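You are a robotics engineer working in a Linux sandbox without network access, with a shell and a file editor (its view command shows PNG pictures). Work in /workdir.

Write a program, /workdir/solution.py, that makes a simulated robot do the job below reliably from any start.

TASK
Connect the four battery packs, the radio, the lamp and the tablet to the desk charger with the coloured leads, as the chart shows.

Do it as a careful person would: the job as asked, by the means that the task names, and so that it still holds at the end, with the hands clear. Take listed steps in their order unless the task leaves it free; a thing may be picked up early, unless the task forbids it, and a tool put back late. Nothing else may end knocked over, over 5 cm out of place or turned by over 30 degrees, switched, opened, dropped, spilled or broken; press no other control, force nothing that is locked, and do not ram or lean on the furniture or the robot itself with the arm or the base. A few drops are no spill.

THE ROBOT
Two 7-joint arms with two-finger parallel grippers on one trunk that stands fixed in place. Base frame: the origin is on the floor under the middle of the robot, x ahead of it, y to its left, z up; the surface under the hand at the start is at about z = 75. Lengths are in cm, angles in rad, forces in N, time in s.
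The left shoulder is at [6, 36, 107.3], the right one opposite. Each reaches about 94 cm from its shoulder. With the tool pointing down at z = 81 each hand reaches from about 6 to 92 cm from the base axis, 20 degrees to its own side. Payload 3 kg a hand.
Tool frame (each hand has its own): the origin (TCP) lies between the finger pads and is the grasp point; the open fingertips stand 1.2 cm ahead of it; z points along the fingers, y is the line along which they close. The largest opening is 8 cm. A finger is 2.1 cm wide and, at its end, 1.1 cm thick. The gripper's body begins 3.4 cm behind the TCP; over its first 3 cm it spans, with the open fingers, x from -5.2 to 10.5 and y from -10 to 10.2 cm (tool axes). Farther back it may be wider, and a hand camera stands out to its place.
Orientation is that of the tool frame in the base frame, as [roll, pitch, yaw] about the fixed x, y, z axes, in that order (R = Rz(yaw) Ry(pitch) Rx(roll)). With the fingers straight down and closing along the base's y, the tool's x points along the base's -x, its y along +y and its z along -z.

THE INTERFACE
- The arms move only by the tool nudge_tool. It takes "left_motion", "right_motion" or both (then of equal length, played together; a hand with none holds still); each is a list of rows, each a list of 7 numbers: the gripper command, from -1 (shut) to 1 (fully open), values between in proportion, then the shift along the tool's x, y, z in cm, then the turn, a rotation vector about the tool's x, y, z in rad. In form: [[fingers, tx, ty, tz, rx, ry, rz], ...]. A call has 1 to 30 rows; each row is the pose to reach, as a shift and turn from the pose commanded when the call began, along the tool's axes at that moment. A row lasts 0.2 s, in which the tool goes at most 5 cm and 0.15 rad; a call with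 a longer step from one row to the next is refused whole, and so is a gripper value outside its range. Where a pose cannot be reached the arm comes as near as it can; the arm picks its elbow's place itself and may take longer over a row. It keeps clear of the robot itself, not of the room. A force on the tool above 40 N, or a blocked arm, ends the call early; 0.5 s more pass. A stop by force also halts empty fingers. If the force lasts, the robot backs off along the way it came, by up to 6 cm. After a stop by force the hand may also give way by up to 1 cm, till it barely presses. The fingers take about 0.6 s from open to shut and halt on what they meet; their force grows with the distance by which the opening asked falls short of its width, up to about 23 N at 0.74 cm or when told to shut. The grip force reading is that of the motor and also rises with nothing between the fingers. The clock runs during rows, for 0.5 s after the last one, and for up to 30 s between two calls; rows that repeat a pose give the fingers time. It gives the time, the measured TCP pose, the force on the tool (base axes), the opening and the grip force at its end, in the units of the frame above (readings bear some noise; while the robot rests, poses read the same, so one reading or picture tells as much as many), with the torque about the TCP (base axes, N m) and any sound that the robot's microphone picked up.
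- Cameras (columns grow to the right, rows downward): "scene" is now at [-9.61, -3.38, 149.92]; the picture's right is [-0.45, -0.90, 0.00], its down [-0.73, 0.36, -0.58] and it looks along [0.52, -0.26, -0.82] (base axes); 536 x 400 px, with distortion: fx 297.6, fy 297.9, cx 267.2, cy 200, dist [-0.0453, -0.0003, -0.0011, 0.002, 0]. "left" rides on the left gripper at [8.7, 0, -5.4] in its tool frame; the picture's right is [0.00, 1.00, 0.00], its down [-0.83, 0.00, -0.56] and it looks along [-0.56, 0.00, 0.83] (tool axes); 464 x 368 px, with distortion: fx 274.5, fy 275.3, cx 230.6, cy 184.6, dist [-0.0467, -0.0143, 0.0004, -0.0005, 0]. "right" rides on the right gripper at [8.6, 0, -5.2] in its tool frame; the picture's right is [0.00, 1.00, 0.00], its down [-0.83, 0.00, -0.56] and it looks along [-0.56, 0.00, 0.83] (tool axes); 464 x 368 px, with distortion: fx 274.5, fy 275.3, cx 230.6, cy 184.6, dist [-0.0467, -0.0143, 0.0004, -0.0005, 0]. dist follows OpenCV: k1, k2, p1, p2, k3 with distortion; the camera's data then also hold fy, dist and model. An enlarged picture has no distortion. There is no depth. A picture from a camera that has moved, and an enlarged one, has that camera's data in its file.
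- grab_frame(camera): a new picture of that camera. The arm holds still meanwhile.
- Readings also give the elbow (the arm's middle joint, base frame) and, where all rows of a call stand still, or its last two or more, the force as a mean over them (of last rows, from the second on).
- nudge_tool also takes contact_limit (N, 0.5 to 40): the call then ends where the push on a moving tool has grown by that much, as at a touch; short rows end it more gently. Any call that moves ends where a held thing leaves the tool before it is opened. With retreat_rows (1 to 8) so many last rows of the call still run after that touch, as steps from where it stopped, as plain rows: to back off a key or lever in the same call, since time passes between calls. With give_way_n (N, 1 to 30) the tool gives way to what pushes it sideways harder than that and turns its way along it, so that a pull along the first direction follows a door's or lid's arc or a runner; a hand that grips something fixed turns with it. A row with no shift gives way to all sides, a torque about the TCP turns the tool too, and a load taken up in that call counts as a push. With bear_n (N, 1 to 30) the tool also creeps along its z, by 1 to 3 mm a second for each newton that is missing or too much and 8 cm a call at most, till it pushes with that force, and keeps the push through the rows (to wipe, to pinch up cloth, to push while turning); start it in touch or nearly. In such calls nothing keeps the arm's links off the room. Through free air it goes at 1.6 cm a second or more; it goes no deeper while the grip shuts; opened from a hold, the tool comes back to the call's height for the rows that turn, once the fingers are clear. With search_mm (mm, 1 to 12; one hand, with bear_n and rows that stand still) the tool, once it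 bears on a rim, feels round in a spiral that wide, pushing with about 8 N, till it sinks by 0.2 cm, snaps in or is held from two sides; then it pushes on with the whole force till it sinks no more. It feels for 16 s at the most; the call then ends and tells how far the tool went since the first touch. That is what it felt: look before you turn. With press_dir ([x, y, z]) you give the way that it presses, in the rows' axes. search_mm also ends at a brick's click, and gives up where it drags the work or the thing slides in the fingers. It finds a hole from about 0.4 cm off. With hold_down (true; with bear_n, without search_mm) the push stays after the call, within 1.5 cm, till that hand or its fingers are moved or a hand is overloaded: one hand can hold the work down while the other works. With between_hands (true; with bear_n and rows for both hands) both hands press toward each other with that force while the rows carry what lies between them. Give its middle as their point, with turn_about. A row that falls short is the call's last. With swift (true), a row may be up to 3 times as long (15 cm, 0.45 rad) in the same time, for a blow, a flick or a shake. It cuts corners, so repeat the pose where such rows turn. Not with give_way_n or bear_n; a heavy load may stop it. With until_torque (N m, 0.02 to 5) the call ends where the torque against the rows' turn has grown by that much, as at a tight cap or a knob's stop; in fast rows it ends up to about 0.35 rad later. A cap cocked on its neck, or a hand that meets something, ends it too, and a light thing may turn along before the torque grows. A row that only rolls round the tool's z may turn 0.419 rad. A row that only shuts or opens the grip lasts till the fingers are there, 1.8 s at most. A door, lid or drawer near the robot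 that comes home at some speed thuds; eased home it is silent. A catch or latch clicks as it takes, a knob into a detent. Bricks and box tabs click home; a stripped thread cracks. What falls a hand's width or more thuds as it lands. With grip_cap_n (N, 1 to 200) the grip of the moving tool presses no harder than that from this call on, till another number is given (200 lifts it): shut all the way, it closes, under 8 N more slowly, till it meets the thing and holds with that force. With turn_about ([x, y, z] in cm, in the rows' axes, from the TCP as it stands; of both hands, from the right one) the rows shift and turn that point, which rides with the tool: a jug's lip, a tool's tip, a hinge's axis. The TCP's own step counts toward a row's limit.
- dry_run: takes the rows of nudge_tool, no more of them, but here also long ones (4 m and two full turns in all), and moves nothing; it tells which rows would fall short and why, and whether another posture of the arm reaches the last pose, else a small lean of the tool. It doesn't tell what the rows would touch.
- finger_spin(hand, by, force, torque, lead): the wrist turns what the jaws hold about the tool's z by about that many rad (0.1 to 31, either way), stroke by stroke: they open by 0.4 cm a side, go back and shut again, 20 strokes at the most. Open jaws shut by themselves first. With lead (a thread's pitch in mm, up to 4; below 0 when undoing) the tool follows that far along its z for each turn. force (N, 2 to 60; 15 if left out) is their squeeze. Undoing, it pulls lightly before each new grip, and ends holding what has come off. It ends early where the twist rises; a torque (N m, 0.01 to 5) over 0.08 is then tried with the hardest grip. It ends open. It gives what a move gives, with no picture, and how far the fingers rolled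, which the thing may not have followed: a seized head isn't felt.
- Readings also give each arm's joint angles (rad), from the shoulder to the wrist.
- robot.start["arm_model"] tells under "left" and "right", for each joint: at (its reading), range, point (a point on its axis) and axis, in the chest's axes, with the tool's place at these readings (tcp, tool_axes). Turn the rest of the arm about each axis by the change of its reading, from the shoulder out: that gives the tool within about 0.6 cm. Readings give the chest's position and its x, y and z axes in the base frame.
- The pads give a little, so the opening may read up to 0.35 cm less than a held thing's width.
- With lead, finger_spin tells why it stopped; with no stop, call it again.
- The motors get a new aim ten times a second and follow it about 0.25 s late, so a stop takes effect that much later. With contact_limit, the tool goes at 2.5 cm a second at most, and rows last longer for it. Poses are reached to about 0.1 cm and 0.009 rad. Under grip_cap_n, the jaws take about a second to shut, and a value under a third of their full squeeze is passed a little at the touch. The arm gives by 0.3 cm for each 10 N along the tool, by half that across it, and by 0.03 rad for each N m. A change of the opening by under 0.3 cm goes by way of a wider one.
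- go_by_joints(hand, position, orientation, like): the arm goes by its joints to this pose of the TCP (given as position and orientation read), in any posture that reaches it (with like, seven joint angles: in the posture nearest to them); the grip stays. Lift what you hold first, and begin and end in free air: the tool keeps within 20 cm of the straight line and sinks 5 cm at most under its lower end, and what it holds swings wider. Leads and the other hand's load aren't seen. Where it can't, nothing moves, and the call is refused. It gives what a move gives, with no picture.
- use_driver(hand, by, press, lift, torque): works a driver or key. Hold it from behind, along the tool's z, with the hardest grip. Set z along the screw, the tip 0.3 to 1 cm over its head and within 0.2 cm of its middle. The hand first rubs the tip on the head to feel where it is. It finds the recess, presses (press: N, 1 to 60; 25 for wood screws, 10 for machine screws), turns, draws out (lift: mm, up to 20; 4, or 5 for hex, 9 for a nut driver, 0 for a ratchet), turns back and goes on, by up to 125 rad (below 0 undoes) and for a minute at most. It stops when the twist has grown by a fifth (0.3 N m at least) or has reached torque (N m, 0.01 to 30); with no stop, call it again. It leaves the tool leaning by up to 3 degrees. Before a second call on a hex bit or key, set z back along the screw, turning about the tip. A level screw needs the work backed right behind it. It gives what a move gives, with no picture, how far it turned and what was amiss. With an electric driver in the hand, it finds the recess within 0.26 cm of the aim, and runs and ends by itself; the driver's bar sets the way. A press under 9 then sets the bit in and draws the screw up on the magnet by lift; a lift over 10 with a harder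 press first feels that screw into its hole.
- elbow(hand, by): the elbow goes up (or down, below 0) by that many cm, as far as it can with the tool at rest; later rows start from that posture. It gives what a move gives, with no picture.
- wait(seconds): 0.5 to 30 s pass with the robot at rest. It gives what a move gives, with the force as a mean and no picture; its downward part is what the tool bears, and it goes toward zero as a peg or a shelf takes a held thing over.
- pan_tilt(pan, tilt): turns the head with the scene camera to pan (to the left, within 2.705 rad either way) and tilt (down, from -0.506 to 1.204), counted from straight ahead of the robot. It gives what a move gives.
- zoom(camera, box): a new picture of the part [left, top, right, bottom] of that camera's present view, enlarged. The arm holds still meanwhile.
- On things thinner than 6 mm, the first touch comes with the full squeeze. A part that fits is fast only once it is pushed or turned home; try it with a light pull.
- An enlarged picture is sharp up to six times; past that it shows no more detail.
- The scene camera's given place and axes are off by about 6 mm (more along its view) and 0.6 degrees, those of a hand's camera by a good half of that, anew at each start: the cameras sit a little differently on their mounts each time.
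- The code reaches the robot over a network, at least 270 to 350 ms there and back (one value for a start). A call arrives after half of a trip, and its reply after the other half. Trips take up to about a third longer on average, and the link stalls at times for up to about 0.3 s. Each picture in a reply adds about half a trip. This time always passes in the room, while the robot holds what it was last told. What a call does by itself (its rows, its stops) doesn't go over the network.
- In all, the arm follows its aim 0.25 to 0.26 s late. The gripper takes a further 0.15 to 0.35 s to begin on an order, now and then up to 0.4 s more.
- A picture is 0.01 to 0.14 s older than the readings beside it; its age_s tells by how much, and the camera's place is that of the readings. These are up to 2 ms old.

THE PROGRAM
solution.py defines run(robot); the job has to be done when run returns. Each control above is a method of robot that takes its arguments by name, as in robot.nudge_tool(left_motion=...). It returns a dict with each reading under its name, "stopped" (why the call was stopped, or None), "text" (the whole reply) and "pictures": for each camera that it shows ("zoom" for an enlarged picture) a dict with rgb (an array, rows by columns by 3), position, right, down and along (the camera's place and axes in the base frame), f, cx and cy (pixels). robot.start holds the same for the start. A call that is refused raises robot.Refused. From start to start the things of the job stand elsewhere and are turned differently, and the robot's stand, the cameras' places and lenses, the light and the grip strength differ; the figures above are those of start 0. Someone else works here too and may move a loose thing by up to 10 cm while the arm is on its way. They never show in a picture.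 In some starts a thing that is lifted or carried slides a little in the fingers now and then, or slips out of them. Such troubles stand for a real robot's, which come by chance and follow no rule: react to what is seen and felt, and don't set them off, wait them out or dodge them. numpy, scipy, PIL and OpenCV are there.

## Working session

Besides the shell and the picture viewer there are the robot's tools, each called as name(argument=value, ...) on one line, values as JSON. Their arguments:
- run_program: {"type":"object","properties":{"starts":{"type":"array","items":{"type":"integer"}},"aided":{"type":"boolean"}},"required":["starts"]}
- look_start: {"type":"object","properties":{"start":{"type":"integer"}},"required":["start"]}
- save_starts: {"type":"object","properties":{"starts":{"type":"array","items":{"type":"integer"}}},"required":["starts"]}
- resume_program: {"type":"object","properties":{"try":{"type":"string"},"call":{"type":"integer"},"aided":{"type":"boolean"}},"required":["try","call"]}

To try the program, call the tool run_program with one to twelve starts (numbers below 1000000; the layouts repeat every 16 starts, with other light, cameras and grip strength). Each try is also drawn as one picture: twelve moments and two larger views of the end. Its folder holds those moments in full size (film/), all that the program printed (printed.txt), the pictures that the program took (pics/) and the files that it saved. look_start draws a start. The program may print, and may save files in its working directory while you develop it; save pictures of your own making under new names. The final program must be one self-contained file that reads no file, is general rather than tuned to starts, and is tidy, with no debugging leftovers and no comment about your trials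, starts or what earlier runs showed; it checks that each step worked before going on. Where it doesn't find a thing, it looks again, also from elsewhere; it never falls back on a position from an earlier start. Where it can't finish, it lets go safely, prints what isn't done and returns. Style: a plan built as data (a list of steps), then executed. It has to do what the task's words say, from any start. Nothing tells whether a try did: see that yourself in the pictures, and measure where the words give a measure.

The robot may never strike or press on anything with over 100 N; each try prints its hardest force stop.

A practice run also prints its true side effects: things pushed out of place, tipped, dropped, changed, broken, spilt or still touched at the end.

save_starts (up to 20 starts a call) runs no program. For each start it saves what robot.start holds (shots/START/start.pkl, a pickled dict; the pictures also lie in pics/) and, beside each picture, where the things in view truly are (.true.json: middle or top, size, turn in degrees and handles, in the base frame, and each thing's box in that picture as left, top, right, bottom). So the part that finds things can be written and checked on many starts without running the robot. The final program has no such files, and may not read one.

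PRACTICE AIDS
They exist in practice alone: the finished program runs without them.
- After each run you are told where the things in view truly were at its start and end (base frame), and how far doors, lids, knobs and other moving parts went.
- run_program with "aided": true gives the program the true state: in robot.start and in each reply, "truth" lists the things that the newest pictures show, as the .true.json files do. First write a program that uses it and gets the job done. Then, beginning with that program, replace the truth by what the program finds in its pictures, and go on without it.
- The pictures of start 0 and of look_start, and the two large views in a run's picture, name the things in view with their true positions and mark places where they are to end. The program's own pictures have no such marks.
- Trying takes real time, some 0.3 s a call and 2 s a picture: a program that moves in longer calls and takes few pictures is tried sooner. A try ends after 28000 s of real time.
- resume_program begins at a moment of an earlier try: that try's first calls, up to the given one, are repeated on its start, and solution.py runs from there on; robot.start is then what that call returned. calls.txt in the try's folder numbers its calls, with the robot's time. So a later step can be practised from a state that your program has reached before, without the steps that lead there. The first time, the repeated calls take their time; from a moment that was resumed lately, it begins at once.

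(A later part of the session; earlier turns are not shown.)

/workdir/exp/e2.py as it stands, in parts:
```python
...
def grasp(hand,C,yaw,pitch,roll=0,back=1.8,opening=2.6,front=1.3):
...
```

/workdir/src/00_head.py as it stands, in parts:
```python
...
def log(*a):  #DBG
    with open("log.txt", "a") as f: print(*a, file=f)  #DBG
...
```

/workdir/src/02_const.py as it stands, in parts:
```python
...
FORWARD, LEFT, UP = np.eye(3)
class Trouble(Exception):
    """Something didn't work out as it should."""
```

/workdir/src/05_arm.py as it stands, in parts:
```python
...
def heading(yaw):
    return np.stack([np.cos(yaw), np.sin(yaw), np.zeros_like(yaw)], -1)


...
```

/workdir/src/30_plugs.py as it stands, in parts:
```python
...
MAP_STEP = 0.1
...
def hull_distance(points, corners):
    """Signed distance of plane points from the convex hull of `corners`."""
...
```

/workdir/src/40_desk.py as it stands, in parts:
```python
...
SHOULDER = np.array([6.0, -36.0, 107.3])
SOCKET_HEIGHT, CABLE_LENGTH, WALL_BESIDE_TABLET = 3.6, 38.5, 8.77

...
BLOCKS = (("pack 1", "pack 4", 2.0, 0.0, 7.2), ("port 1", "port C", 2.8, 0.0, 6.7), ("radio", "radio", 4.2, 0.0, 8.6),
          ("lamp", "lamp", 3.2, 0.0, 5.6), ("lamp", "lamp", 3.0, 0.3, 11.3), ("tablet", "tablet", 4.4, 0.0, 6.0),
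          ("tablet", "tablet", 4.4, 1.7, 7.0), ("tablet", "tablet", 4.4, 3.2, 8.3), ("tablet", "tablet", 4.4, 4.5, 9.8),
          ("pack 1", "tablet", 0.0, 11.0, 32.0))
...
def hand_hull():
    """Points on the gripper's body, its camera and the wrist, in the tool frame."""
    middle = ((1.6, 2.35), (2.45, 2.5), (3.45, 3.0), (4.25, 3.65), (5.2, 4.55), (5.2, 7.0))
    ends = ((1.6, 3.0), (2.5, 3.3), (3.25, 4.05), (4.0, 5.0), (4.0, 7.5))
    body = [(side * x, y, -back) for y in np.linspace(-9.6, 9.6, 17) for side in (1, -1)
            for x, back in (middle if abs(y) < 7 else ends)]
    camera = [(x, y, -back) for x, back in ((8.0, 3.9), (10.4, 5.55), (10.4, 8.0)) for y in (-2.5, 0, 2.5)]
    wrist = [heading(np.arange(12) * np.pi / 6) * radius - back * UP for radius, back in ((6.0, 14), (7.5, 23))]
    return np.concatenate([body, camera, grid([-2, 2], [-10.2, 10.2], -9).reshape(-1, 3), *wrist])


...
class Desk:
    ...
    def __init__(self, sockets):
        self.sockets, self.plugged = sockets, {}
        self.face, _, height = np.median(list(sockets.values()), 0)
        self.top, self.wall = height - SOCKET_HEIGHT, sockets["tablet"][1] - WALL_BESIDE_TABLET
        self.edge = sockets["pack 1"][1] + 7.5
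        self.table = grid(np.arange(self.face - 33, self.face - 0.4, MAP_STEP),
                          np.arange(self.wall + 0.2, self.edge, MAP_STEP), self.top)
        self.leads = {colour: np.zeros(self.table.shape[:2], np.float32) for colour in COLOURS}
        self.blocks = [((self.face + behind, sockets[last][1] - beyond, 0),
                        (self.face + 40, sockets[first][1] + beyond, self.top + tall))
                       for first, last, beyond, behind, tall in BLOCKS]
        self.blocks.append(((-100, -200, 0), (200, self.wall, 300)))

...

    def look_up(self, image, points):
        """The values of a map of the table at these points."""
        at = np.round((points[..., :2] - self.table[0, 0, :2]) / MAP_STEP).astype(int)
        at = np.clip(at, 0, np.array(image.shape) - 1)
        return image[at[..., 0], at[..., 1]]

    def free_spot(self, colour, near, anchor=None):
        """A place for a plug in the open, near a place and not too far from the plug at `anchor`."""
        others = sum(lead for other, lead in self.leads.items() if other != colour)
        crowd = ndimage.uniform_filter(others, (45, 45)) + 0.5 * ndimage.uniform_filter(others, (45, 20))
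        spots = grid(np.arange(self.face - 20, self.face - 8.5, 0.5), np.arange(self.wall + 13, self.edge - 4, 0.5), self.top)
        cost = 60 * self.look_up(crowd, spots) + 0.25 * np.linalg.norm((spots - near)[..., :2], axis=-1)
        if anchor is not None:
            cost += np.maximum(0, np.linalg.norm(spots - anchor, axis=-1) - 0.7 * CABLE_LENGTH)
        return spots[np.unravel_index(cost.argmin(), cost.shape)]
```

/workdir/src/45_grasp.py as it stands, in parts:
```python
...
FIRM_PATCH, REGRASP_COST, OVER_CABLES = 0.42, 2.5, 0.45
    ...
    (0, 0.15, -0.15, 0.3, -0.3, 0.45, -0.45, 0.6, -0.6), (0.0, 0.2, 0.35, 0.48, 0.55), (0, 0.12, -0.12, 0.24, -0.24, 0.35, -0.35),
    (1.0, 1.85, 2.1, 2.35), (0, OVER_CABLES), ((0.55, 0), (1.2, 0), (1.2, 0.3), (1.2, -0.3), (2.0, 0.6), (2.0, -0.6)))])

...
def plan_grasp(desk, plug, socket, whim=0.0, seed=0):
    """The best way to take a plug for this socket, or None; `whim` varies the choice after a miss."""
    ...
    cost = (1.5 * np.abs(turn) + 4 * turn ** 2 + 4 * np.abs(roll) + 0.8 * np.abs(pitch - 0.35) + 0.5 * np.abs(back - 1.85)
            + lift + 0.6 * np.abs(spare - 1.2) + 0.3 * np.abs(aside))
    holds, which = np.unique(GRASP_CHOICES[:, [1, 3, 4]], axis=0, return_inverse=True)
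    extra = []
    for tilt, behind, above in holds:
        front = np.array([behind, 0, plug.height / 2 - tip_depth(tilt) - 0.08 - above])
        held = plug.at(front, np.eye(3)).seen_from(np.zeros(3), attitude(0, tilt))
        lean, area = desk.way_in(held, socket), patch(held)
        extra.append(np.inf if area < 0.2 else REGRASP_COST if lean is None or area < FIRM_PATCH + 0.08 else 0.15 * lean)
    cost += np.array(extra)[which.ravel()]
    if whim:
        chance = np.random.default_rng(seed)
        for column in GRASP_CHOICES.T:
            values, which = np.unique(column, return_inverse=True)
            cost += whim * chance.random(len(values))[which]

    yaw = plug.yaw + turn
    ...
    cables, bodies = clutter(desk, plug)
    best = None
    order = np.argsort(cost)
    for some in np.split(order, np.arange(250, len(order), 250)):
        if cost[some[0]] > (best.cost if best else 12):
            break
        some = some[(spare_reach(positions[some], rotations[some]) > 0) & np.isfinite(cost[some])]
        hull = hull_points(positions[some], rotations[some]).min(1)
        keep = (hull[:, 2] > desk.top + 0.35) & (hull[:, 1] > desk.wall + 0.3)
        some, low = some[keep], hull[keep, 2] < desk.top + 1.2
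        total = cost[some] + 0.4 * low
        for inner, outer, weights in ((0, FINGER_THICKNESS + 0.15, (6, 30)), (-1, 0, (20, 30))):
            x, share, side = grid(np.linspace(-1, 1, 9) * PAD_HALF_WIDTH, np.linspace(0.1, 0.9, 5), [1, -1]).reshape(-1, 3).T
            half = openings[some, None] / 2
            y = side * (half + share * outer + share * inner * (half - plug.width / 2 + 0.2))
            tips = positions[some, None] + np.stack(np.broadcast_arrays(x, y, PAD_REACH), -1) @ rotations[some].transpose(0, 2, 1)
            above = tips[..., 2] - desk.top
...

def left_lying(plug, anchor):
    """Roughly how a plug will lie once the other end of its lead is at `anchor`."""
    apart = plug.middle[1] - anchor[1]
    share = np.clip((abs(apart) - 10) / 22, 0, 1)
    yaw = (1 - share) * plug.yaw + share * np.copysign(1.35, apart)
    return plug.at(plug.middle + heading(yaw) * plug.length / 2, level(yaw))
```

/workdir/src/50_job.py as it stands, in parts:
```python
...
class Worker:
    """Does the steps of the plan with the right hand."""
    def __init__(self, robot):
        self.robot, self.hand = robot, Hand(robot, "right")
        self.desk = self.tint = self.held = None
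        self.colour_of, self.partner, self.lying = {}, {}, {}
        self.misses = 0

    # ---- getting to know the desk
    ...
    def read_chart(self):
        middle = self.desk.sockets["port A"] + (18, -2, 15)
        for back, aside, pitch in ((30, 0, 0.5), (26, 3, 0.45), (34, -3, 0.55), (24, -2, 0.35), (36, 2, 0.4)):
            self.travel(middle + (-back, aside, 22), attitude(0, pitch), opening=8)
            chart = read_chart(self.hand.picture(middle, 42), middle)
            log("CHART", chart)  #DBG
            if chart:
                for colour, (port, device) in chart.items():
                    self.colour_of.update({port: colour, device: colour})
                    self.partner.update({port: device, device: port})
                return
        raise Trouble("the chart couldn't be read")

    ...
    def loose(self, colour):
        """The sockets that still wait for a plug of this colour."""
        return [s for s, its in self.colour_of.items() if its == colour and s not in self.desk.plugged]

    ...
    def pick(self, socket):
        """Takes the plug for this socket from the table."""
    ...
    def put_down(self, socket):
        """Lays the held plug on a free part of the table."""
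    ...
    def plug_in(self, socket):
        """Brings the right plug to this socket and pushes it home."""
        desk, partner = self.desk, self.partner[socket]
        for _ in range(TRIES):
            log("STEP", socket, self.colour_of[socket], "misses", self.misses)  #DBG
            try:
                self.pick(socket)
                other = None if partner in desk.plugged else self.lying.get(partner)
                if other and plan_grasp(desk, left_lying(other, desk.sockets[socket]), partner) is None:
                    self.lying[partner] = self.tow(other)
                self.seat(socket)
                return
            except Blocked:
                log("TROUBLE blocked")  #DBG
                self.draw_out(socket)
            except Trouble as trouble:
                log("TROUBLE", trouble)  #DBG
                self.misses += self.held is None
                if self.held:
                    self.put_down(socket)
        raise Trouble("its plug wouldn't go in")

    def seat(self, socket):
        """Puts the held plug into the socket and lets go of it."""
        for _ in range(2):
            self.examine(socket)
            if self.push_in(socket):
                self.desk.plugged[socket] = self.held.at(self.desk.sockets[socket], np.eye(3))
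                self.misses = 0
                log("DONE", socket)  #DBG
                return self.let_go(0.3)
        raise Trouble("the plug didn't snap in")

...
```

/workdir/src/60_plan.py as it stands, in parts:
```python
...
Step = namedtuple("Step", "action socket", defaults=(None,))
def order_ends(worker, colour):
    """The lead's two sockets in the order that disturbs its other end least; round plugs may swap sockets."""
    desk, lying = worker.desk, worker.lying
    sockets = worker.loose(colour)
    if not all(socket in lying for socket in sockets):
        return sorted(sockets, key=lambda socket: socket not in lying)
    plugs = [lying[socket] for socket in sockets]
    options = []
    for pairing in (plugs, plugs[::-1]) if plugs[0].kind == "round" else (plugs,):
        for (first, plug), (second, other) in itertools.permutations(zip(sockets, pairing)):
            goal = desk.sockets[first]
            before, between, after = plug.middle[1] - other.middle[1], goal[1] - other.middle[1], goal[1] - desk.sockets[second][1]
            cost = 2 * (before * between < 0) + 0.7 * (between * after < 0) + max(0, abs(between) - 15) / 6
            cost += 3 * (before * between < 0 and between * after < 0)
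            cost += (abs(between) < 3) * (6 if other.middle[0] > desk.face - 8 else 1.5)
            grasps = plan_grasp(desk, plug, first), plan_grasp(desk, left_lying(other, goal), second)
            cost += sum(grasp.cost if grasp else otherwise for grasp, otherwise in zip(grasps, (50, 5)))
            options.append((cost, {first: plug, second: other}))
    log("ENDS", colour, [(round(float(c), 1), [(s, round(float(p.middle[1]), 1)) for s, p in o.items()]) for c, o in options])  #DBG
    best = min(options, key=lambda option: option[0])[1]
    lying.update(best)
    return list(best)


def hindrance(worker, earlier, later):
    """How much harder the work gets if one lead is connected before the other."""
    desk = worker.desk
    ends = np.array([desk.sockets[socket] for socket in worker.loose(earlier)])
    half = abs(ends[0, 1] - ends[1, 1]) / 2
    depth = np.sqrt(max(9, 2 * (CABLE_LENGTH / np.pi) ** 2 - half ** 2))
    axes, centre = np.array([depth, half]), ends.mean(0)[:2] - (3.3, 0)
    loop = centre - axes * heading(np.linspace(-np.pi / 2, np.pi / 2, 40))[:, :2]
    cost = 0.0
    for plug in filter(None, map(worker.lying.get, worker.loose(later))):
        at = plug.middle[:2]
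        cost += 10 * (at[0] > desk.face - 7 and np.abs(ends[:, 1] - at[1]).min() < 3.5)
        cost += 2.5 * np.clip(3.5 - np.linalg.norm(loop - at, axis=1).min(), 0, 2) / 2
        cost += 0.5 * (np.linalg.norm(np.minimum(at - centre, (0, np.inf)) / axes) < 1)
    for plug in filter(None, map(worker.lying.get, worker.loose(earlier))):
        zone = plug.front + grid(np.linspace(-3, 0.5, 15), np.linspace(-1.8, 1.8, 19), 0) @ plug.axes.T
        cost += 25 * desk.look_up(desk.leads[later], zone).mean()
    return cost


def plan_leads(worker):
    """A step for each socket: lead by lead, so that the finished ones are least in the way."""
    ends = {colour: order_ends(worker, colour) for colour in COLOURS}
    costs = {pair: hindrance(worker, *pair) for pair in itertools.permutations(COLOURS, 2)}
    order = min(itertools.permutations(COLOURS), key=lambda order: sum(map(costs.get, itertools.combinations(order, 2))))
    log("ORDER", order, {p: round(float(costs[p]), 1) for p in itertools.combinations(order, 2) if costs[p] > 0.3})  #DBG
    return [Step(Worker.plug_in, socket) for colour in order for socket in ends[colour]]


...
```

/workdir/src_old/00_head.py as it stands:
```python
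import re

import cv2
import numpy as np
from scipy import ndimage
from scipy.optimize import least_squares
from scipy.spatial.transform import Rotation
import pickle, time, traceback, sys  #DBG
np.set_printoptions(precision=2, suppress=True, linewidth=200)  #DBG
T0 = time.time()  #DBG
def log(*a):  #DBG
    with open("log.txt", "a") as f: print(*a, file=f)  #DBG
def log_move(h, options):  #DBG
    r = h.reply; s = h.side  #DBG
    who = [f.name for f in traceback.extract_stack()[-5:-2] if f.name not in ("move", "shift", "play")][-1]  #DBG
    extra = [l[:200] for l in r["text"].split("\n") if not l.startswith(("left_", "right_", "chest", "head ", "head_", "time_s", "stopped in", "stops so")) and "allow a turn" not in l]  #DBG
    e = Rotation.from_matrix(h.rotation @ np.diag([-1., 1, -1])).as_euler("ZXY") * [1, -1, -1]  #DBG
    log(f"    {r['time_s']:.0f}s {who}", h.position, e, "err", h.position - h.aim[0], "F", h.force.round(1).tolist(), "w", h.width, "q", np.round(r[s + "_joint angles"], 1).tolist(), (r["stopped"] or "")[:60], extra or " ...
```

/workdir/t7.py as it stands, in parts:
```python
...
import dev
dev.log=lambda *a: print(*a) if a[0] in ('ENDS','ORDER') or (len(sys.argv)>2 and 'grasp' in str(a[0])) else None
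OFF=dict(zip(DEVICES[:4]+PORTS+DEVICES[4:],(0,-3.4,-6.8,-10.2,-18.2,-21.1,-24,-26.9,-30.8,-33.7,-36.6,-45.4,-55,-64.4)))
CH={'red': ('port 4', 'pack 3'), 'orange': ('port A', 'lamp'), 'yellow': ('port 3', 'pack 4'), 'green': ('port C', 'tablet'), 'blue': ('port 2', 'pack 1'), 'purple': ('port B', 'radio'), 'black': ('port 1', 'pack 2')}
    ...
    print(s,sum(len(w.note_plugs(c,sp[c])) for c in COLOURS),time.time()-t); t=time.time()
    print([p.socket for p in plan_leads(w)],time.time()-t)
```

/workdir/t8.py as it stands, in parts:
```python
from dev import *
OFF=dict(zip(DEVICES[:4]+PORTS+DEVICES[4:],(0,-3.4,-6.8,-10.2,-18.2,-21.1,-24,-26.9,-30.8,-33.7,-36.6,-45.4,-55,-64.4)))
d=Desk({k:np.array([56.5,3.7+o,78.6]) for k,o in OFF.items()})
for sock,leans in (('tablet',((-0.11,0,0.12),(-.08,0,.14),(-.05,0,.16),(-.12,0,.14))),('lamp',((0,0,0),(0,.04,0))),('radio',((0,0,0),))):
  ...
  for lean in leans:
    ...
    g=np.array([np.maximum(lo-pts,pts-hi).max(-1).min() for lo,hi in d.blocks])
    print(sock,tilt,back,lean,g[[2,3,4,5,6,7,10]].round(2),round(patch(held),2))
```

```bash
cd /workdir && python - <<'E'
def sub(f,*pairs):
    s=open(f).read()
    for a,b in zip(pairs[::2],pairs[1::2]):
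        assert s.count(a)==1,(f,a,s.count(a)); s=s.replace(a,b)
    open(f,'w').write(s)
open('ed.py','w').write('''def sub(f,*pairs):
    f='/workdir/src/'+f; s=open(f).read()
    for a,b in zip(pairs[::2],pairs[1::2]):
        assert s.count(a)==1,(f,a,s.count(a)); s=s.replace(a,b)
    open(f,'w').write(s)
def between(f,a,b,new):
    f='/workdir/src/'+f; s=open(f).read(); assert s.count(a)==1,(a,s.count(a)); i=s.index(a); j=s.index(b,i+1) if b else len(s)
    open(f,'w').write(s[:i]+new+s[j:])
''')
from ed import *
sub('40_desk.py','38.5, 8.77','38.5, 8.9',
'''("lamp", "lamp", 3.0, 0.3, 11.3), ("tablet", "tablet", 4.4, 0.0, 6.0),
''','''("lamp", "lamp", 1.0, 0.3, 11.3), ("lamp", "lamp", 2.0, 0.6, 11.3),
          ("lamp", "lamp", 3.0, 1.2, 11.3), ("tablet", "tablet", 4.4, 0.0, 6.0),
''',
'''    ends = ((1.6''','''    sides = ((1.6, 2.55), (2.5, 2.9), (3.3, 3.3), (4.3, 4.3), (4.6, 5.3), (4.6, 7.0))
    ends = ((1.6''',
'(middle if abs(y) < 7 else ends)','(middle if abs(y) < 2.5 else sides if abs(y) < 7 else ends)',
'''        others = sum(lead for other, lead in self.leads.items() if other != colour)
''','''        others = sum(lead + 0.5 * self.loops[other] for other, lead in self.leads.items() if other != colour)
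''',
'np.arange(self.face - 20, self.face - 8.5, 0.5)','np.arange(self.face - 23, self.face - 8.5, 0.5)',
'''        self.blocks = [(''','''        self.loops = {}
        self.blocks = [(''',
'''    def look_up(''','''    def loop(self, sockets):
        """Points along a lead as it will lie when it is in both sockets."""
        ends = np.array([self.sockets[socket] for socket in sockets])
        half = abs(ends[0, 1] - ends[1, 1]) / 2
        depth = np.sqrt(max(9, 2 * (CABLE_LENGTH / np.pi) ** 2 - half ** 2))
        return ends.mean(0) - 3.3 * FORWARD - (depth, half, 0) * heading(np.linspace(-np.pi / 2, np.pi / 2, 40))

    def expect_loop(self, colour, sockets):
        line = np.round((self.loop(sockets) - self.table[0, 0])[:, 1::-1] / MAP_STEP).astype(np.int32)
        self.loops[colour] = cv2.polylines(np.zeros_like(self.leads[colour]), [line], False, 1.0, 4)

    def look_up(''')
sub('45_grasp.py','desk.wall + 0.3)','desk.wall + 0.45)','area < FIRM_PATCH + 0.08','area < FIRM_PATCH + 0.05','(1.0, 1.85, 2.1, 2.35)','(1.0, 1.85, 2.05, 2.3)',
'''def left_lying(''','''def awkward(grasp):
    return grasp is None or abs(grasp.rotation[2, 1]) > 0.3


def left_lying(''')
sub('50_job.py','''                    self.partner.update({port: device, device: port})
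''','''                    self.partner.update({port: device, device: port})
                    self.desk.expect_loop(colour, (port, device))
''','if other and plan_grasp(desk, left_lying(other, desk.sockets[socket]), partner) is None:','if other and awkward(plan_grasp(desk, left_lying(other, desk.sockets[socket]), partner)):',
'''                self.misses = 0
                log("DONE"''','''                if not self.loose(self.held.colour):
                    self.desk.leads[self.held.colour] = self.desk.loops[self.held.colour].copy()
                self.misses = 0
                log("DONE"''',
'''    def seat(self, socket):''','''    def set_aside(self, socket):
        """Lays the plug for this socket in the open, away from the sockets that it lay under."""
        log("STEP aside", socket, self.colour_of[socket])  #DBG
        for _ in range(3):
            try:
                self.pick(socket)
                return self.put_down(socket)
            except Trouble as trouble:
                log("TROUBLE", trouble)  #DBG
                self.misses += 1
        raise Trouble("its plug couldn't be set aside")

    def seat(self, socket):''')
sub('60_plan.py','''sum(grasp.cost if grasp else otherwise for grasp, otherwise in zip(grasps, (50, 5)))''','''(grasps[0].cost if grasps[0] else 50) + (5 if awkward(grasps[1]) else grasps[1].cost)''')
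between('60_plan.py','def hindrance','    for plug in filter(None, map(worker.lying.get, worker.loose(earlier)))','''def under_sockets(worker, earlier, later):
    """The sockets of the later lead whose plugs lie where the earlier lead's plugs will stick out."""
    desk = worker.desk
    return [socket for socket in worker.loose(later) if socket in worker.lying
            and worker.lying[socket].middle[0] > desk.face - 7
            and any(abs(desk.sockets[its][1] - worker.lying[socket].middle[1]) < 2.6 for its in worker.loose(earlier))]


def hindrance(worker, earlier, later):
    """How much harder the work gets if one lead is connected before the other."""
    desk = worker.desk
    loop = desk.loop(worker.loose(earlier))[:, :2]
    cost = 5.0 * len(under_sockets(worker, earlier, later))
    for plug in filter(None, map(worker.lying.get, worker.loose(later))):
        cost += 2.5 * np.clip(3.5 - np.linalg.norm(loop - plug.middle[:2], axis=1).min(), 0, 2) / 2
        cost += 0.5 * (hull_distance(plug.middle[None, :2], loop)[0] < 0)
''')
sub('60_plan.py','''    return [Step(Worker.plug_in, socket) for colour in order for socket in ends[colour]]
''','''    plan = []
    for number, colour in enumerate(order):
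        in_the_way = [Step(Worker.set_aside, socket) for later in order[number + 1:] for socket in under_sockets(worker, colour, later)]
        plan += [step for step in in_the_way if step not in plan] + [Step(Worker.plug_in, socket) for socket in ends[colour]]
    log("PLAN", [(s.action.__name__[:3], s.socket) for s in plan])  #DBG
    return plan
''')
s=open('t7.py').read().replace("('ENDS','ORDER')","('PLAN','ORDER')").replace("    sp={c","    [d.expect_loop(c,v) for c,v in CH.items()]\n    sp={c").replace("print([p.socket for p in plan_leads(w)],","plan_leads(w); print(")
open('t7.py','w').write(s)
E
sed -i 's/g\[\[2,3,4,5,6,7,10\]\]/g[[2,3,4,5,6,7,12]]/' t8.py; python t8.py | grep "0.11, 0\|0.12, 0\|lamp"; python t7.py "(0,7,8,10,13,14)"; python build.py
```

```text
tablet 0.35 1.85 (-0.11, 0, 0.12) [ 3.96  1.3  -0.72 -0.73 -0.23  0.24  0.1 ] 0.81
tablet 0.35 1.85 (-0.12, 0, 0.14) [ 3.73  1.1  -0.83 -0.85 -0.33  0.22  0.24] 0.81
tablet 0.48 1.85 (-0.11, 0, 0.12) [ 3.79  1.4  -0.11  0.06  0.48  0.15  0.17] 0.7
tablet 0.48 1.85 (-0.12, 0, 0.14) [ 3.56  1.19 -0.21 -0.06  0.39  0.13  0.31] 0.7
tablet 0.5 2.0 (-0.11, 0, 0.12) [3.75 1.4  0.06 0.34 0.74 0.29 0.2 ] 0.58
tablet 0.5 2.0 (-0.12, 0, 0.14) [3.52 1.2  0.06 0.22 0.66 0.27 0.34] 0.58
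tablet 0.55 1.85 (-0.11, 0, 0.12) [3.63 1.41 0.2  0.5  0.88 0.11 0.2 ] 0.68
tablet 0.55 1.85 (-0.12, 0, 0.14) [3.44 1.21 0.21 0.38 0.8  0.09 0.34] 0.68
tablet 0.55 2.1 (-0.11, 0, 0.12) [3.83 1.41 0.45 0.56 1.13 0.36 0.23] 0.5
tablet 0.55 2.1 (-0.12, 0, 0.14) [3.69 1.21 0.33 0.45 1.05 0.34 0.37] 0.5
tablet 0.55 2.35 (-0.11, 0, 0.12) [3.86 1.43 0.7  0.78 1.38 0.61 0.25] 0.32
tablet 0.55 2.35 (-0.12, 0, 0.14) [3.68 1.32 0.58 0.69 1.29 0.59 0.4 ] 0.32
lamp 0.35 1.85 (0, 0, 0) [ 0.35  0.45 -0.59 -0.53 -0.27  1.66  8.1 ] 0.81
lamp 0.35 1.85 (0, 0.04, 0) [ 0.35  0.47 -0.47 -0.47  0.01  1.61  8.1 ] 0.81
lamp 0.48 1.85 (0, 0, 0) [ 0.63  0.36 -0.08 -0.06  0.54  1.78  8.1 ] 0.7
lamp 0.48 1.85 (0, 0.04, 0) [ 0.67  0.39 -0.06  0.24  0.84  1.77  8.1 ] 0.7
lamp 0.5 2.0 (0, 0, 0) [ 0.69  0.5  -0.03  0.22  0.82  1.82  8.1 ] 0.58
lamp 0.5 2.0 (0, 0.04, 0) [0.91 0.53 0.23 0.53 1.13 1.97 8.1 ] 0.58
lamp 0.55 1.85 (0, 0, 0) [0.76 0.33 0.1  0.4  1.   1.82 8.1 ] 0.68
lamp 0.55 1.85 (0, 0.04, 0) [0.99 0.36 0.41 0.71 1.31 1.95 8.1 ] 0.68
lamp 0.55 2.1 (0, 0, 0) [1.01 0.58 0.35 0.65 1.25 2.04 8.1 ] 0.5
lamp 0.55 2.1 (0, 0.04, 0) [1.24 0.61 0.66 0.96 1.56 2.16 8.1 ] 0.5
lamp 0.55 2.35 (0, 0, 0) [1.26 0.83 0.6  0.9  1.5  2.29 8.1 ] 0.32
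lamp 0.55 2.35 (0, 0.04, 0) [1.49 0.86 0.91 1.21 1.81 2.41 8.1 ] 0.32
0 14 10.21220350265503
ORDER ('black', 'red', 'yellow', 'blue', 'orange', 'green', 'purple') {('black', 'red'): 3.0, ('black', 'yellow'): 3.7, ('black', 'blue'): 0.8, ('red', 'yellow'): 2.4, ('blue', 'green'): 2.2, ('orange', 'green'): 0.5}
PLAN [('plu', 'port 1'), ('plu', 'pack 2'), ('plu', 'port 4'), ('plu', 'pack 3'), ('plu', 'pack 4'), ('plu', 'port 3'), ('plu', 'port 2'), ('plu', 'pack 1'), ('plu', 'lamp'), ('plu', 'port A'), ('plu', 'port C'), ('plu', 'tablet'), ('plu', 'port B'), ('plu', 'radio')]
23.601385593414307
7 14 10.013583898544312
ORDER ('black', 'red', 'yellow', 'green', 'blue', 'orange', 'purple') {('black', 'yellow'): 0.9, ('green', 'orange'): 0.5}
PLAN [('plu', 'pack 2'), ('plu', 'port 1'), ('plu', 'port 4'), ('plu', 'pack 3'), ('plu', 'pack 4'), ('plu', 'port 3'), ('plu', 'port C'), ('plu', 'tablet'), ('plu', 'port 2'), ('plu', 'pack 1'), ('plu', 'lamp'), ('plu', 'port A'), ('plu', 'port B'), ('plu', 'radio')]
24.988935947418213
8 14 10.37636661529541
ORDER ('red', 'yellow', 'black', 'green', 'blue', 'purple', 'orange') {('red', 'yellow'): 2.5, ('red', 'black'): 1.2, ('red', 'blue'): 1.9, ('yellow', 'black'): 2.9, ('black', 'blue'): 1.1, ('green', 'purple'): 1.0, ('green', 'orange'): 2.7, ('purple', 'orange'): 3.0}
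PLAN [('plu', 'pack 3'), ('plu', 'port 4'), ('plu', 'pack 4'), ('plu', 'port 3'), ('plu', 'port 1'), ('plu', 'pack 2'), ('plu', 'port C'), ('plu', 'tablet'), ('plu', 'port 2'), ('plu', 'pack 1'), ('plu', 'port B'), ('plu', 'radio'), ('plu', 'lamp'), ('plu', 'port A')]
24.10328698158264
10 14 8.72304081916809
ORDER ('black', 'red', 'yellow', 'blue', 'green', 'orange', 'purple') {('black', 'red'): 2.4, ('black', 'yellow'): 7.5, ('green', 'orange'): 0.5, ('green', 'purple'): 1.8}
PLAN [('set', 'pack 4'), ('plu', 'port 1'), ('plu', 'pack 2'), ('plu', 'port 4'), ('plu', 'pack 3'), ('plu', 'pack 4'), ('plu', 'port 3'), ('plu', 'port 2'), ('plu', 'pack 1'), ('plu', 'port C'), ('plu', 'tablet'), ('plu', 'lamp'), ('plu', 'port A'), ('plu', 'port B'), ('plu', 'radio')]
29.120500802993774
13 14 8.323210000991821
ORDER ('black', 'red', 'yellow', 'blue', 'orange', 'green', 'purple') {('black', 'red'): 6.7, ('black', 'yellow'): 3.3, ('red', 'yellow'): 2.5, ('red', 'blue'): 1.3, ('orange', 'green'): 1.0, ('green', 'purple'): 2.5}
PLAN [('plu', 'pack 2'), ('plu', 'port 1'), ('plu', 'pack 3'), ('plu', 'port 4'), ('plu', 'pack 4'), ('plu', 'port 3'), ('plu', 'port 2'), ('plu', 'pack 1'), ('plu', 'lamp'), ('plu', 'port A'), ('plu', 'port C'), ('plu', 'tablet'), ('plu', 'port B'), ('plu', 'radio')]
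20.83864998817444
14 14 8.752259016036987
ORDER ('red', 'black', 'yellow', 'blue', 'orange', 'green', 'purple') {('red', 'black'): 6.3, ('red', 'yellow'): 0.6, ('red', 'blue'): 0.8, ('black', 'yellow'): 3.7, ('orange', 'green'): 1.0, ('green', 'purple'): 7.5}
PLAN [('plu', 'pack 3'), ('plu', 'port 4'), ('plu', 'pack 2'), ('plu', 'port 1'), ('plu', 'pack 4'), ('plu', 'port 3'), ('plu', 'port 2'), ('plu', 'pack 1'), ('plu', 'lamp'), ('plu', 'port A'), ('set', 'port B'), ('plu', 'port C'), ('plu', 'tablet'), ('plu', 'port B'), ('plu', 'radio')]
22.431265354156494
1357 lines
```

```bash
cd /workdir && wc -l src/*.py && cat src/00_head.py src/02_const.py src/05_arm.py src/10_view.py
```

```text
   31 src/00_head.py
   10 src/02_const.py
  117 src/05_arm.py
   81 src/10_view.py
   22 src/15_colours.py
   44 src/20_sockets.py
  121 src/25_survey.py
  187 src/30_plugs.py
  130 src/40_desk.py
  107 src/45_grasp.py
  390 src/50_job.py
   95 src/60_plan.py
 1335 total
"""Connects the packs, the radio, the lamp and the tablet to the desk charger, as the chart shows.

The right hand's camera finds the sockets, reads the chart and finds the plugs. The plan is a list of
steps, one for each plug. Lengths are in cm, angles in rad, and places are in the base frame.
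"""

import itertools
import re
from collections import namedtuple

import cv2
import numpy as np
from scipy import ndimage
from scipy.optimize import least_squares
from scipy.spatial.transform import Rotation
import pickle, time, traceback, sys  #DBG
np.set_printoptions(precision=2, suppress=True, linewidth=200)  #DBG
PICS = []  #DBG
def log(*a):  #DBG
    with open("log.txt", "a") as f: print(*a, file=f)  #DBG
def keep(name, thing):  #DBG
    with open(name + ".pkl", "wb") as f: pickle.dump(thing, f)  #DBG
def log_picture(v):  #DBG
    PICS.append(({k: x for k, x in v.picture.items() if k != "rgb"}, v.mount, v.hidden)); keep("pics", PICS)  #DBG
    log("    PIC", len(PICS) - 1, traceback.extract_stack()[-3].name)  #DBG
def log_move(h, options):  #DBG
    r = h.reply; s = h.side; h.calls = getattr(h, "calls", 0) + 1  #DBG
    who = [f.name for f in traceback.extract_stack()[:-2] if f.name not in ("move", "shift", "play", "follow", "travel")][-1]  #DBG
    extra = [l[:200] for l in r["text"].split("\n") if not l.startswith(("left_", "right_", "chest", "head ", "head_", "time_s", "stopped in", "stops so")) and "allow a turn" not in l]  #DBG
    e = Rotation.from_matrix(h.rotation @ np.diag([-1., 1, -1])).as_euler("ZXY") * [1, -1, -1]  #DBG
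    log(f"    {r['time_s']:.0f}s {who}", h.position, e, "err", h.position - h.aim[0], "F", h.force.round(1).tolist(), "w", h.width, "q", np.round(r[s + "_joint angles"], 1).tolist(), (r["stopped"] or "")[:110], extra or "")  #DBG
PORTS = ("port 1", "port 2", "port 3", "port 4", "port A", "port B", "port C")
DEVICES = ("pack 1", "pack 2", "pack 3", "pack 4", "radio", "lamp", "tablet")
PLUG_FOR = {**dict.fromkeys(PORTS[:4] + DEVICES[:4], "round"),
            **dict.fromkeys(PORTS[4:], "flat"), **dict.fromkeys(DEVICES[4:], "small")}
TABLE = 75.0
FORWARD, LEFT, UP = np.eye(3)


class Trouble(Exception):
    """Something didn't work out as it should."""
# ---------------------------------------------------------------- arm

CAMERA_IN_TOOL = np.array([8.65, 0.0, -5.3])
CAMERA_AXES_IN_TOOL = np.array([[0, 1, 0], [-0.827, 0, -0.5625], [-0.5625, 0, 0.827]]).T
PAD_HALF_WIDTH, PAD_REACH, FINGER_THICKNESS = 1.05, 1.2, 1.2


def grid(xs, ys, zs):
    """All points with these coordinates; an argument that is a single number gives no axis."""
    return np.squeeze(np.stack(np.meshgrid(xs, ys, zs, indexing="ij"), -1))


def attitude(yaw=0.0, pitch=0.0, roll=0.0):
    """Fingers down, pointing forward by `pitch` and to the right by `roll`, the camera facing `yaw`."""
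    angles = np.stack(np.broadcast_arrays(yaw, -roll, -pitch), -1)
    return Rotation.from_euler("ZXY", angles).as_matrix() @ np.diag([-1.0, 1, -1])


def heading(yaw):
    return np.stack([np.cos(yaw), np.sin(yaw), np.zeros_like(yaw)], -1)


def angle_between(first, second):
    return Rotation.from_matrix(first.T @ second).magnitude()


def poses_along(start, waypoints, step):
    """Poses on straight lines through waypoints, each a position or a (position, rotation) pair."""
    poses = [start]
    for waypoint in waypoints:
        origin, axes = poses[-1]
        end, rotation = waypoint if isinstance(waypoint, tuple) else (waypoint, axes)
        shift, turn = np.asarray(end, float) - origin, Rotation.from_matrix(axes.T @ rotation).as_rotvec()
        count = int(max(1, np.ceil(np.linalg.norm(shift) / step), np.ceil(np.linalg.norm(turn) / 0.1)))
        poses += [(origin + shift * k, axes @ Rotation.from_rotvec(turn * k).as_matrix())
                  for k in np.arange(1, count + 1) / count]
    return poses[1:]


def pose_to_see(target, distance, rotation):
    """The hand's pose from which its camera has the target in the picture's middle."""
    return target - rotation @ (CAMERA_IN_TOOL + distance * CAMERA_AXES_IN_TOOL[:, 2]), rotation


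class Hand:
    """One arm, moved by poses in the base frame."""

    def __init__(self, robot, side):
        self.robot, self.side = robot, side
        self.mount = np.zeros(6)
        self.take(robot.start)
        self.aim = self.position, self.rotation
        self.opening = self.width if self.width > 2 else 0.0
        self.sounds = []

    def take(self, reply):
        self.reply = reply
        self.position = np.array(reply[self.side + "_position"], float)
        self.rotation = Rotation.from_euler("xyz", reply[self.side + "_orientation"]).as_matrix()
        self.width = reply[self.side + "_grip_width"]
        self.force = np.array(reply[self.side + "_contact_force"], float)
        self.joints = np.array(reply[self.side + "_joint angles"], float)

    def play(self, poses, **options):
        """One call through the given poses; true if it ran to its end."""
        start, axes = self.aim
        rows = [[min(1.0, self.opening / 4 - 1), *map(float, axes.T @ (position - start)),
                 *map(float, Rotation.from_matrix(axes.T @ rotation).as_rotvec())] for position, rotation in poses]
        self.take(self.robot.nudge_tool(**{self.side + "_motion": rows}, **options))
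        self.sounds += re.findall(r"heard: (.*)", self.reply["text"])
        self.aim = poses[-1]
        log_move(self, options)  #DBG
        astray = np.linalg.norm(self.position - self.aim[0]) > 0.6 or angle_between(self.rotation, self.aim[1]) > 0.05
        if self.reply["stopped"] or astray or "search_mm" in options:
            self.aim = self.position, self.rotation
        return not (self.reply["stopped"] or astray)

    def follow(self, poses, opening=None, rest=1, **options):
        """Goes through the poses and stays at the last one for `rest` rows; true if it got there."""
        if opening is not None:
            self.opening = float(opening)
        poses = poses + poses[-1:] * rest
        self.sounds = []
        return all(self.play(poses[first:first + 30], **options) for first in range(0, len(poses), 30))

    def move(self, *waypoints, step=3.0, **options):
        return self.follow(poses_along(self.aim, waypoints, step), **options)

    def shift(self, by, **options):
        return self.move(self.aim[0] + np.asarray(by, float), **options)

    def grip(self, opening):
        self.move(self.aim[0], opening=opening, rest=4)

    def fingers(self):
        """The corners of both pads and both fingers' shanks, in the base frame."""
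        inner = self.width / 2
        pad = grid([-1.1, 1.1], [inner, inner + 1.45], [-1.3, 1.25]).reshape(-1, 3)
        shank = np.r_[grid([-1.1, 1.1], [inner + 0.5, inner + 1.5], 0).reshape(-1, 3),
                      grid([-1.3, 1.3], [inner + 0.5, inner + 4.2], -3.5).reshape(-1, 3)]
        return [self.position + (part * (1, side, 1)) @ self.rotation.T for part in (pad, shank) for side in (1, -1)]

    def picture(self, target=None, span=None):
        """A picture from the hand's camera: all of it, or enlarged to `span` cm around a target."""
        if target is None:
            picture = self.robot.grab_frame(camera=self.side)["pictures"][self.side]
        else:
            lens = self.robot.start["pictures"][self.side]
            size = np.array(lens["rgb"].shape[1::-1], float)
            seen = ((target - self.position) @ self.rotation - CAMERA_IN_TOOL) @ CAMERA_AXES_IN_TOOL
            half = size / 2 * np.clip(span * lens["f"] / seen[2] / size[0], 1 / 6, 1)
            middle = np.clip(seen[:2] / seen[2] * lens["f"] + (lens["cx"], lens["cy"]), half, size - half)
            box = [int(edge) for edge in (*(middle - half), *(middle + half))]
            picture = self.robot.zoom(camera=self.side, box=box)["pictures"]["zoom"]
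        view = View(picture, self.mount, self.fingers())
        log_picture(view)  #DBG
        return view
# ---------------------------------------------------------------- pictures

class View:
    """A picture with its camera; `mount` corrects its given place and axes, `hidden` are hulls to ignore."""

    def __init__(self, picture, mount, hidden):
        self.picture, self.hidden = picture, hidden
        self.rgb = np.asarray(picture["rgb"], np.float32)
        self.focal = np.array([picture["f"], picture.get("fy", picture["f"])], float)
        self.centre = np.array([picture["cx"], picture["cy"]], float)
        dist = picture.get("dist")
        self.dist = np.zeros(5) if dist is None else np.asarray(dist, float)
        self.set_mount(mount)

    def set_mount(self, mount):
        self.mount = mount  #DBG
        axes = np.array([self.picture[k] for k in ("right", "down", "along")], float).T
        self.position = np.asarray(self.picture["position"], float) + axes @ mount[:3]
        self.axes = axes @ Rotation.from_rotvec(mount[3:6]).as_matrix()

    def project(self, points):
        q = (np.asarray(points, float) - self.position) @ self.axes
        depth = np.maximum(q[..., 2], 0.5)
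        x, y = q[..., 0] / depth, q[..., 1] / depth
        k1, k2, p1, p2, k3 = self.dist
        r2 = np.minimum(x * x + y * y, 1.6)
        gain = 1 + r2 * (k1 + r2 * (k2 + r2 * k3))
        xd = x * gain + 2 * p1 * x * y + p2 * (r2 + 2 * x * x)
        yd = y * gain + 2 * p2 * x * y + p1 * (r2 + 2 * y * y)
        return np.stack([xd, yd], -1) * self.focal + self.centre

    def rays(self, pixels):
        matrix = np.array([[self.focal[0], 0, self.centre[0]], [0, self.focal[1], self.centre[1]], [0, 0, 1]])
        xy = cv2.undistortPoints(np.asarray(pixels, float).reshape(-1, 1, 2), matrix, self.dist)[:, 0]
        return np.c_[xy, np.ones(len(xy))] @ self.axes.T

    def on_plane(self, pixels, axis, value):
        """Where the pixels' rays meet the plane `coordinate[axis] == value`."""
        rays = self.rays(pixels)
        return self.position + rays * ((value - self.position[axis]) / rays[:, axis])[:, None]

    def sample(self, points, image=None):
        """The picture (or an image of its size) at a grid of points, and which of them are in it."""
        image = self.rgb if image is None else image
        uv = self.project(points).astype(np.float32)
        height, width = image.shape[:2]
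        inside = (uv[..., 0] >= 0) & (uv[..., 0] <= width - 1) & (uv[..., 1] >= 0) & (uv[..., 1] <= height - 1)
        return cv2.remap(image, uv[..., 0], uv[..., 1], cv2.INTER_LINEAR, borderMode=cv2.BORDER_REPLICATE), inside

    def mask_of(self, hulls):
        mask = np.zeros(self.rgb.shape[:2], np.float32)
        for corners in hulls:
            if ((corners - self.position) @ self.axes[:, 2]).min() > 1:
                cv2.fillConvexPoly(mask, cv2.convexHull(self.project(corners).round().astype(np.int32)), 1.0)
        return mask

    def sort_colours(self, tint, table):
        """Works out the colour masks; `tint` is the table's colour in this camera, `table` are points on it."""
        self.blocked = self.mask_of(self.hidden)
        shade, seen = self.sample(table)
        shade = shade[seen & (self.sample(table, self.blocked)[0] == 0)] / tint
        brightness = np.percentile(shade.min(-1), 70) if len(shade) > 20 else 0.7
        white = tint * np.clip(brightness, 0.3, 2.0)
        self.masks = colour_masks(cv2.GaussianBlur(self.rgb, (0, 0), 0.6), white)
        for mask in self.masks.values():
            mask *= 1 - self.blocked
        self.coloured = sum(self.masks[colour] for colour in HUES)
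        return self

    def others(self, colour):
        """Where leads of another colour are; black ones are left out, as shadows look like them."""
        return np.minimum(self.coloured - (0 if colour == "black" else self.masks[colour]), 1)

    def covered(self, colour):
        """Where something of this colour may be hidden."""
        return np.maximum(self.others(colour), self.blocked)


def peaks(score, floor, size):
    rows, cols = np.nonzero((score == ndimage.maximum_filter(score, size)) & (score > floor))
    return sorted(zip(rows, cols), key=lambda at: -score[at])
```

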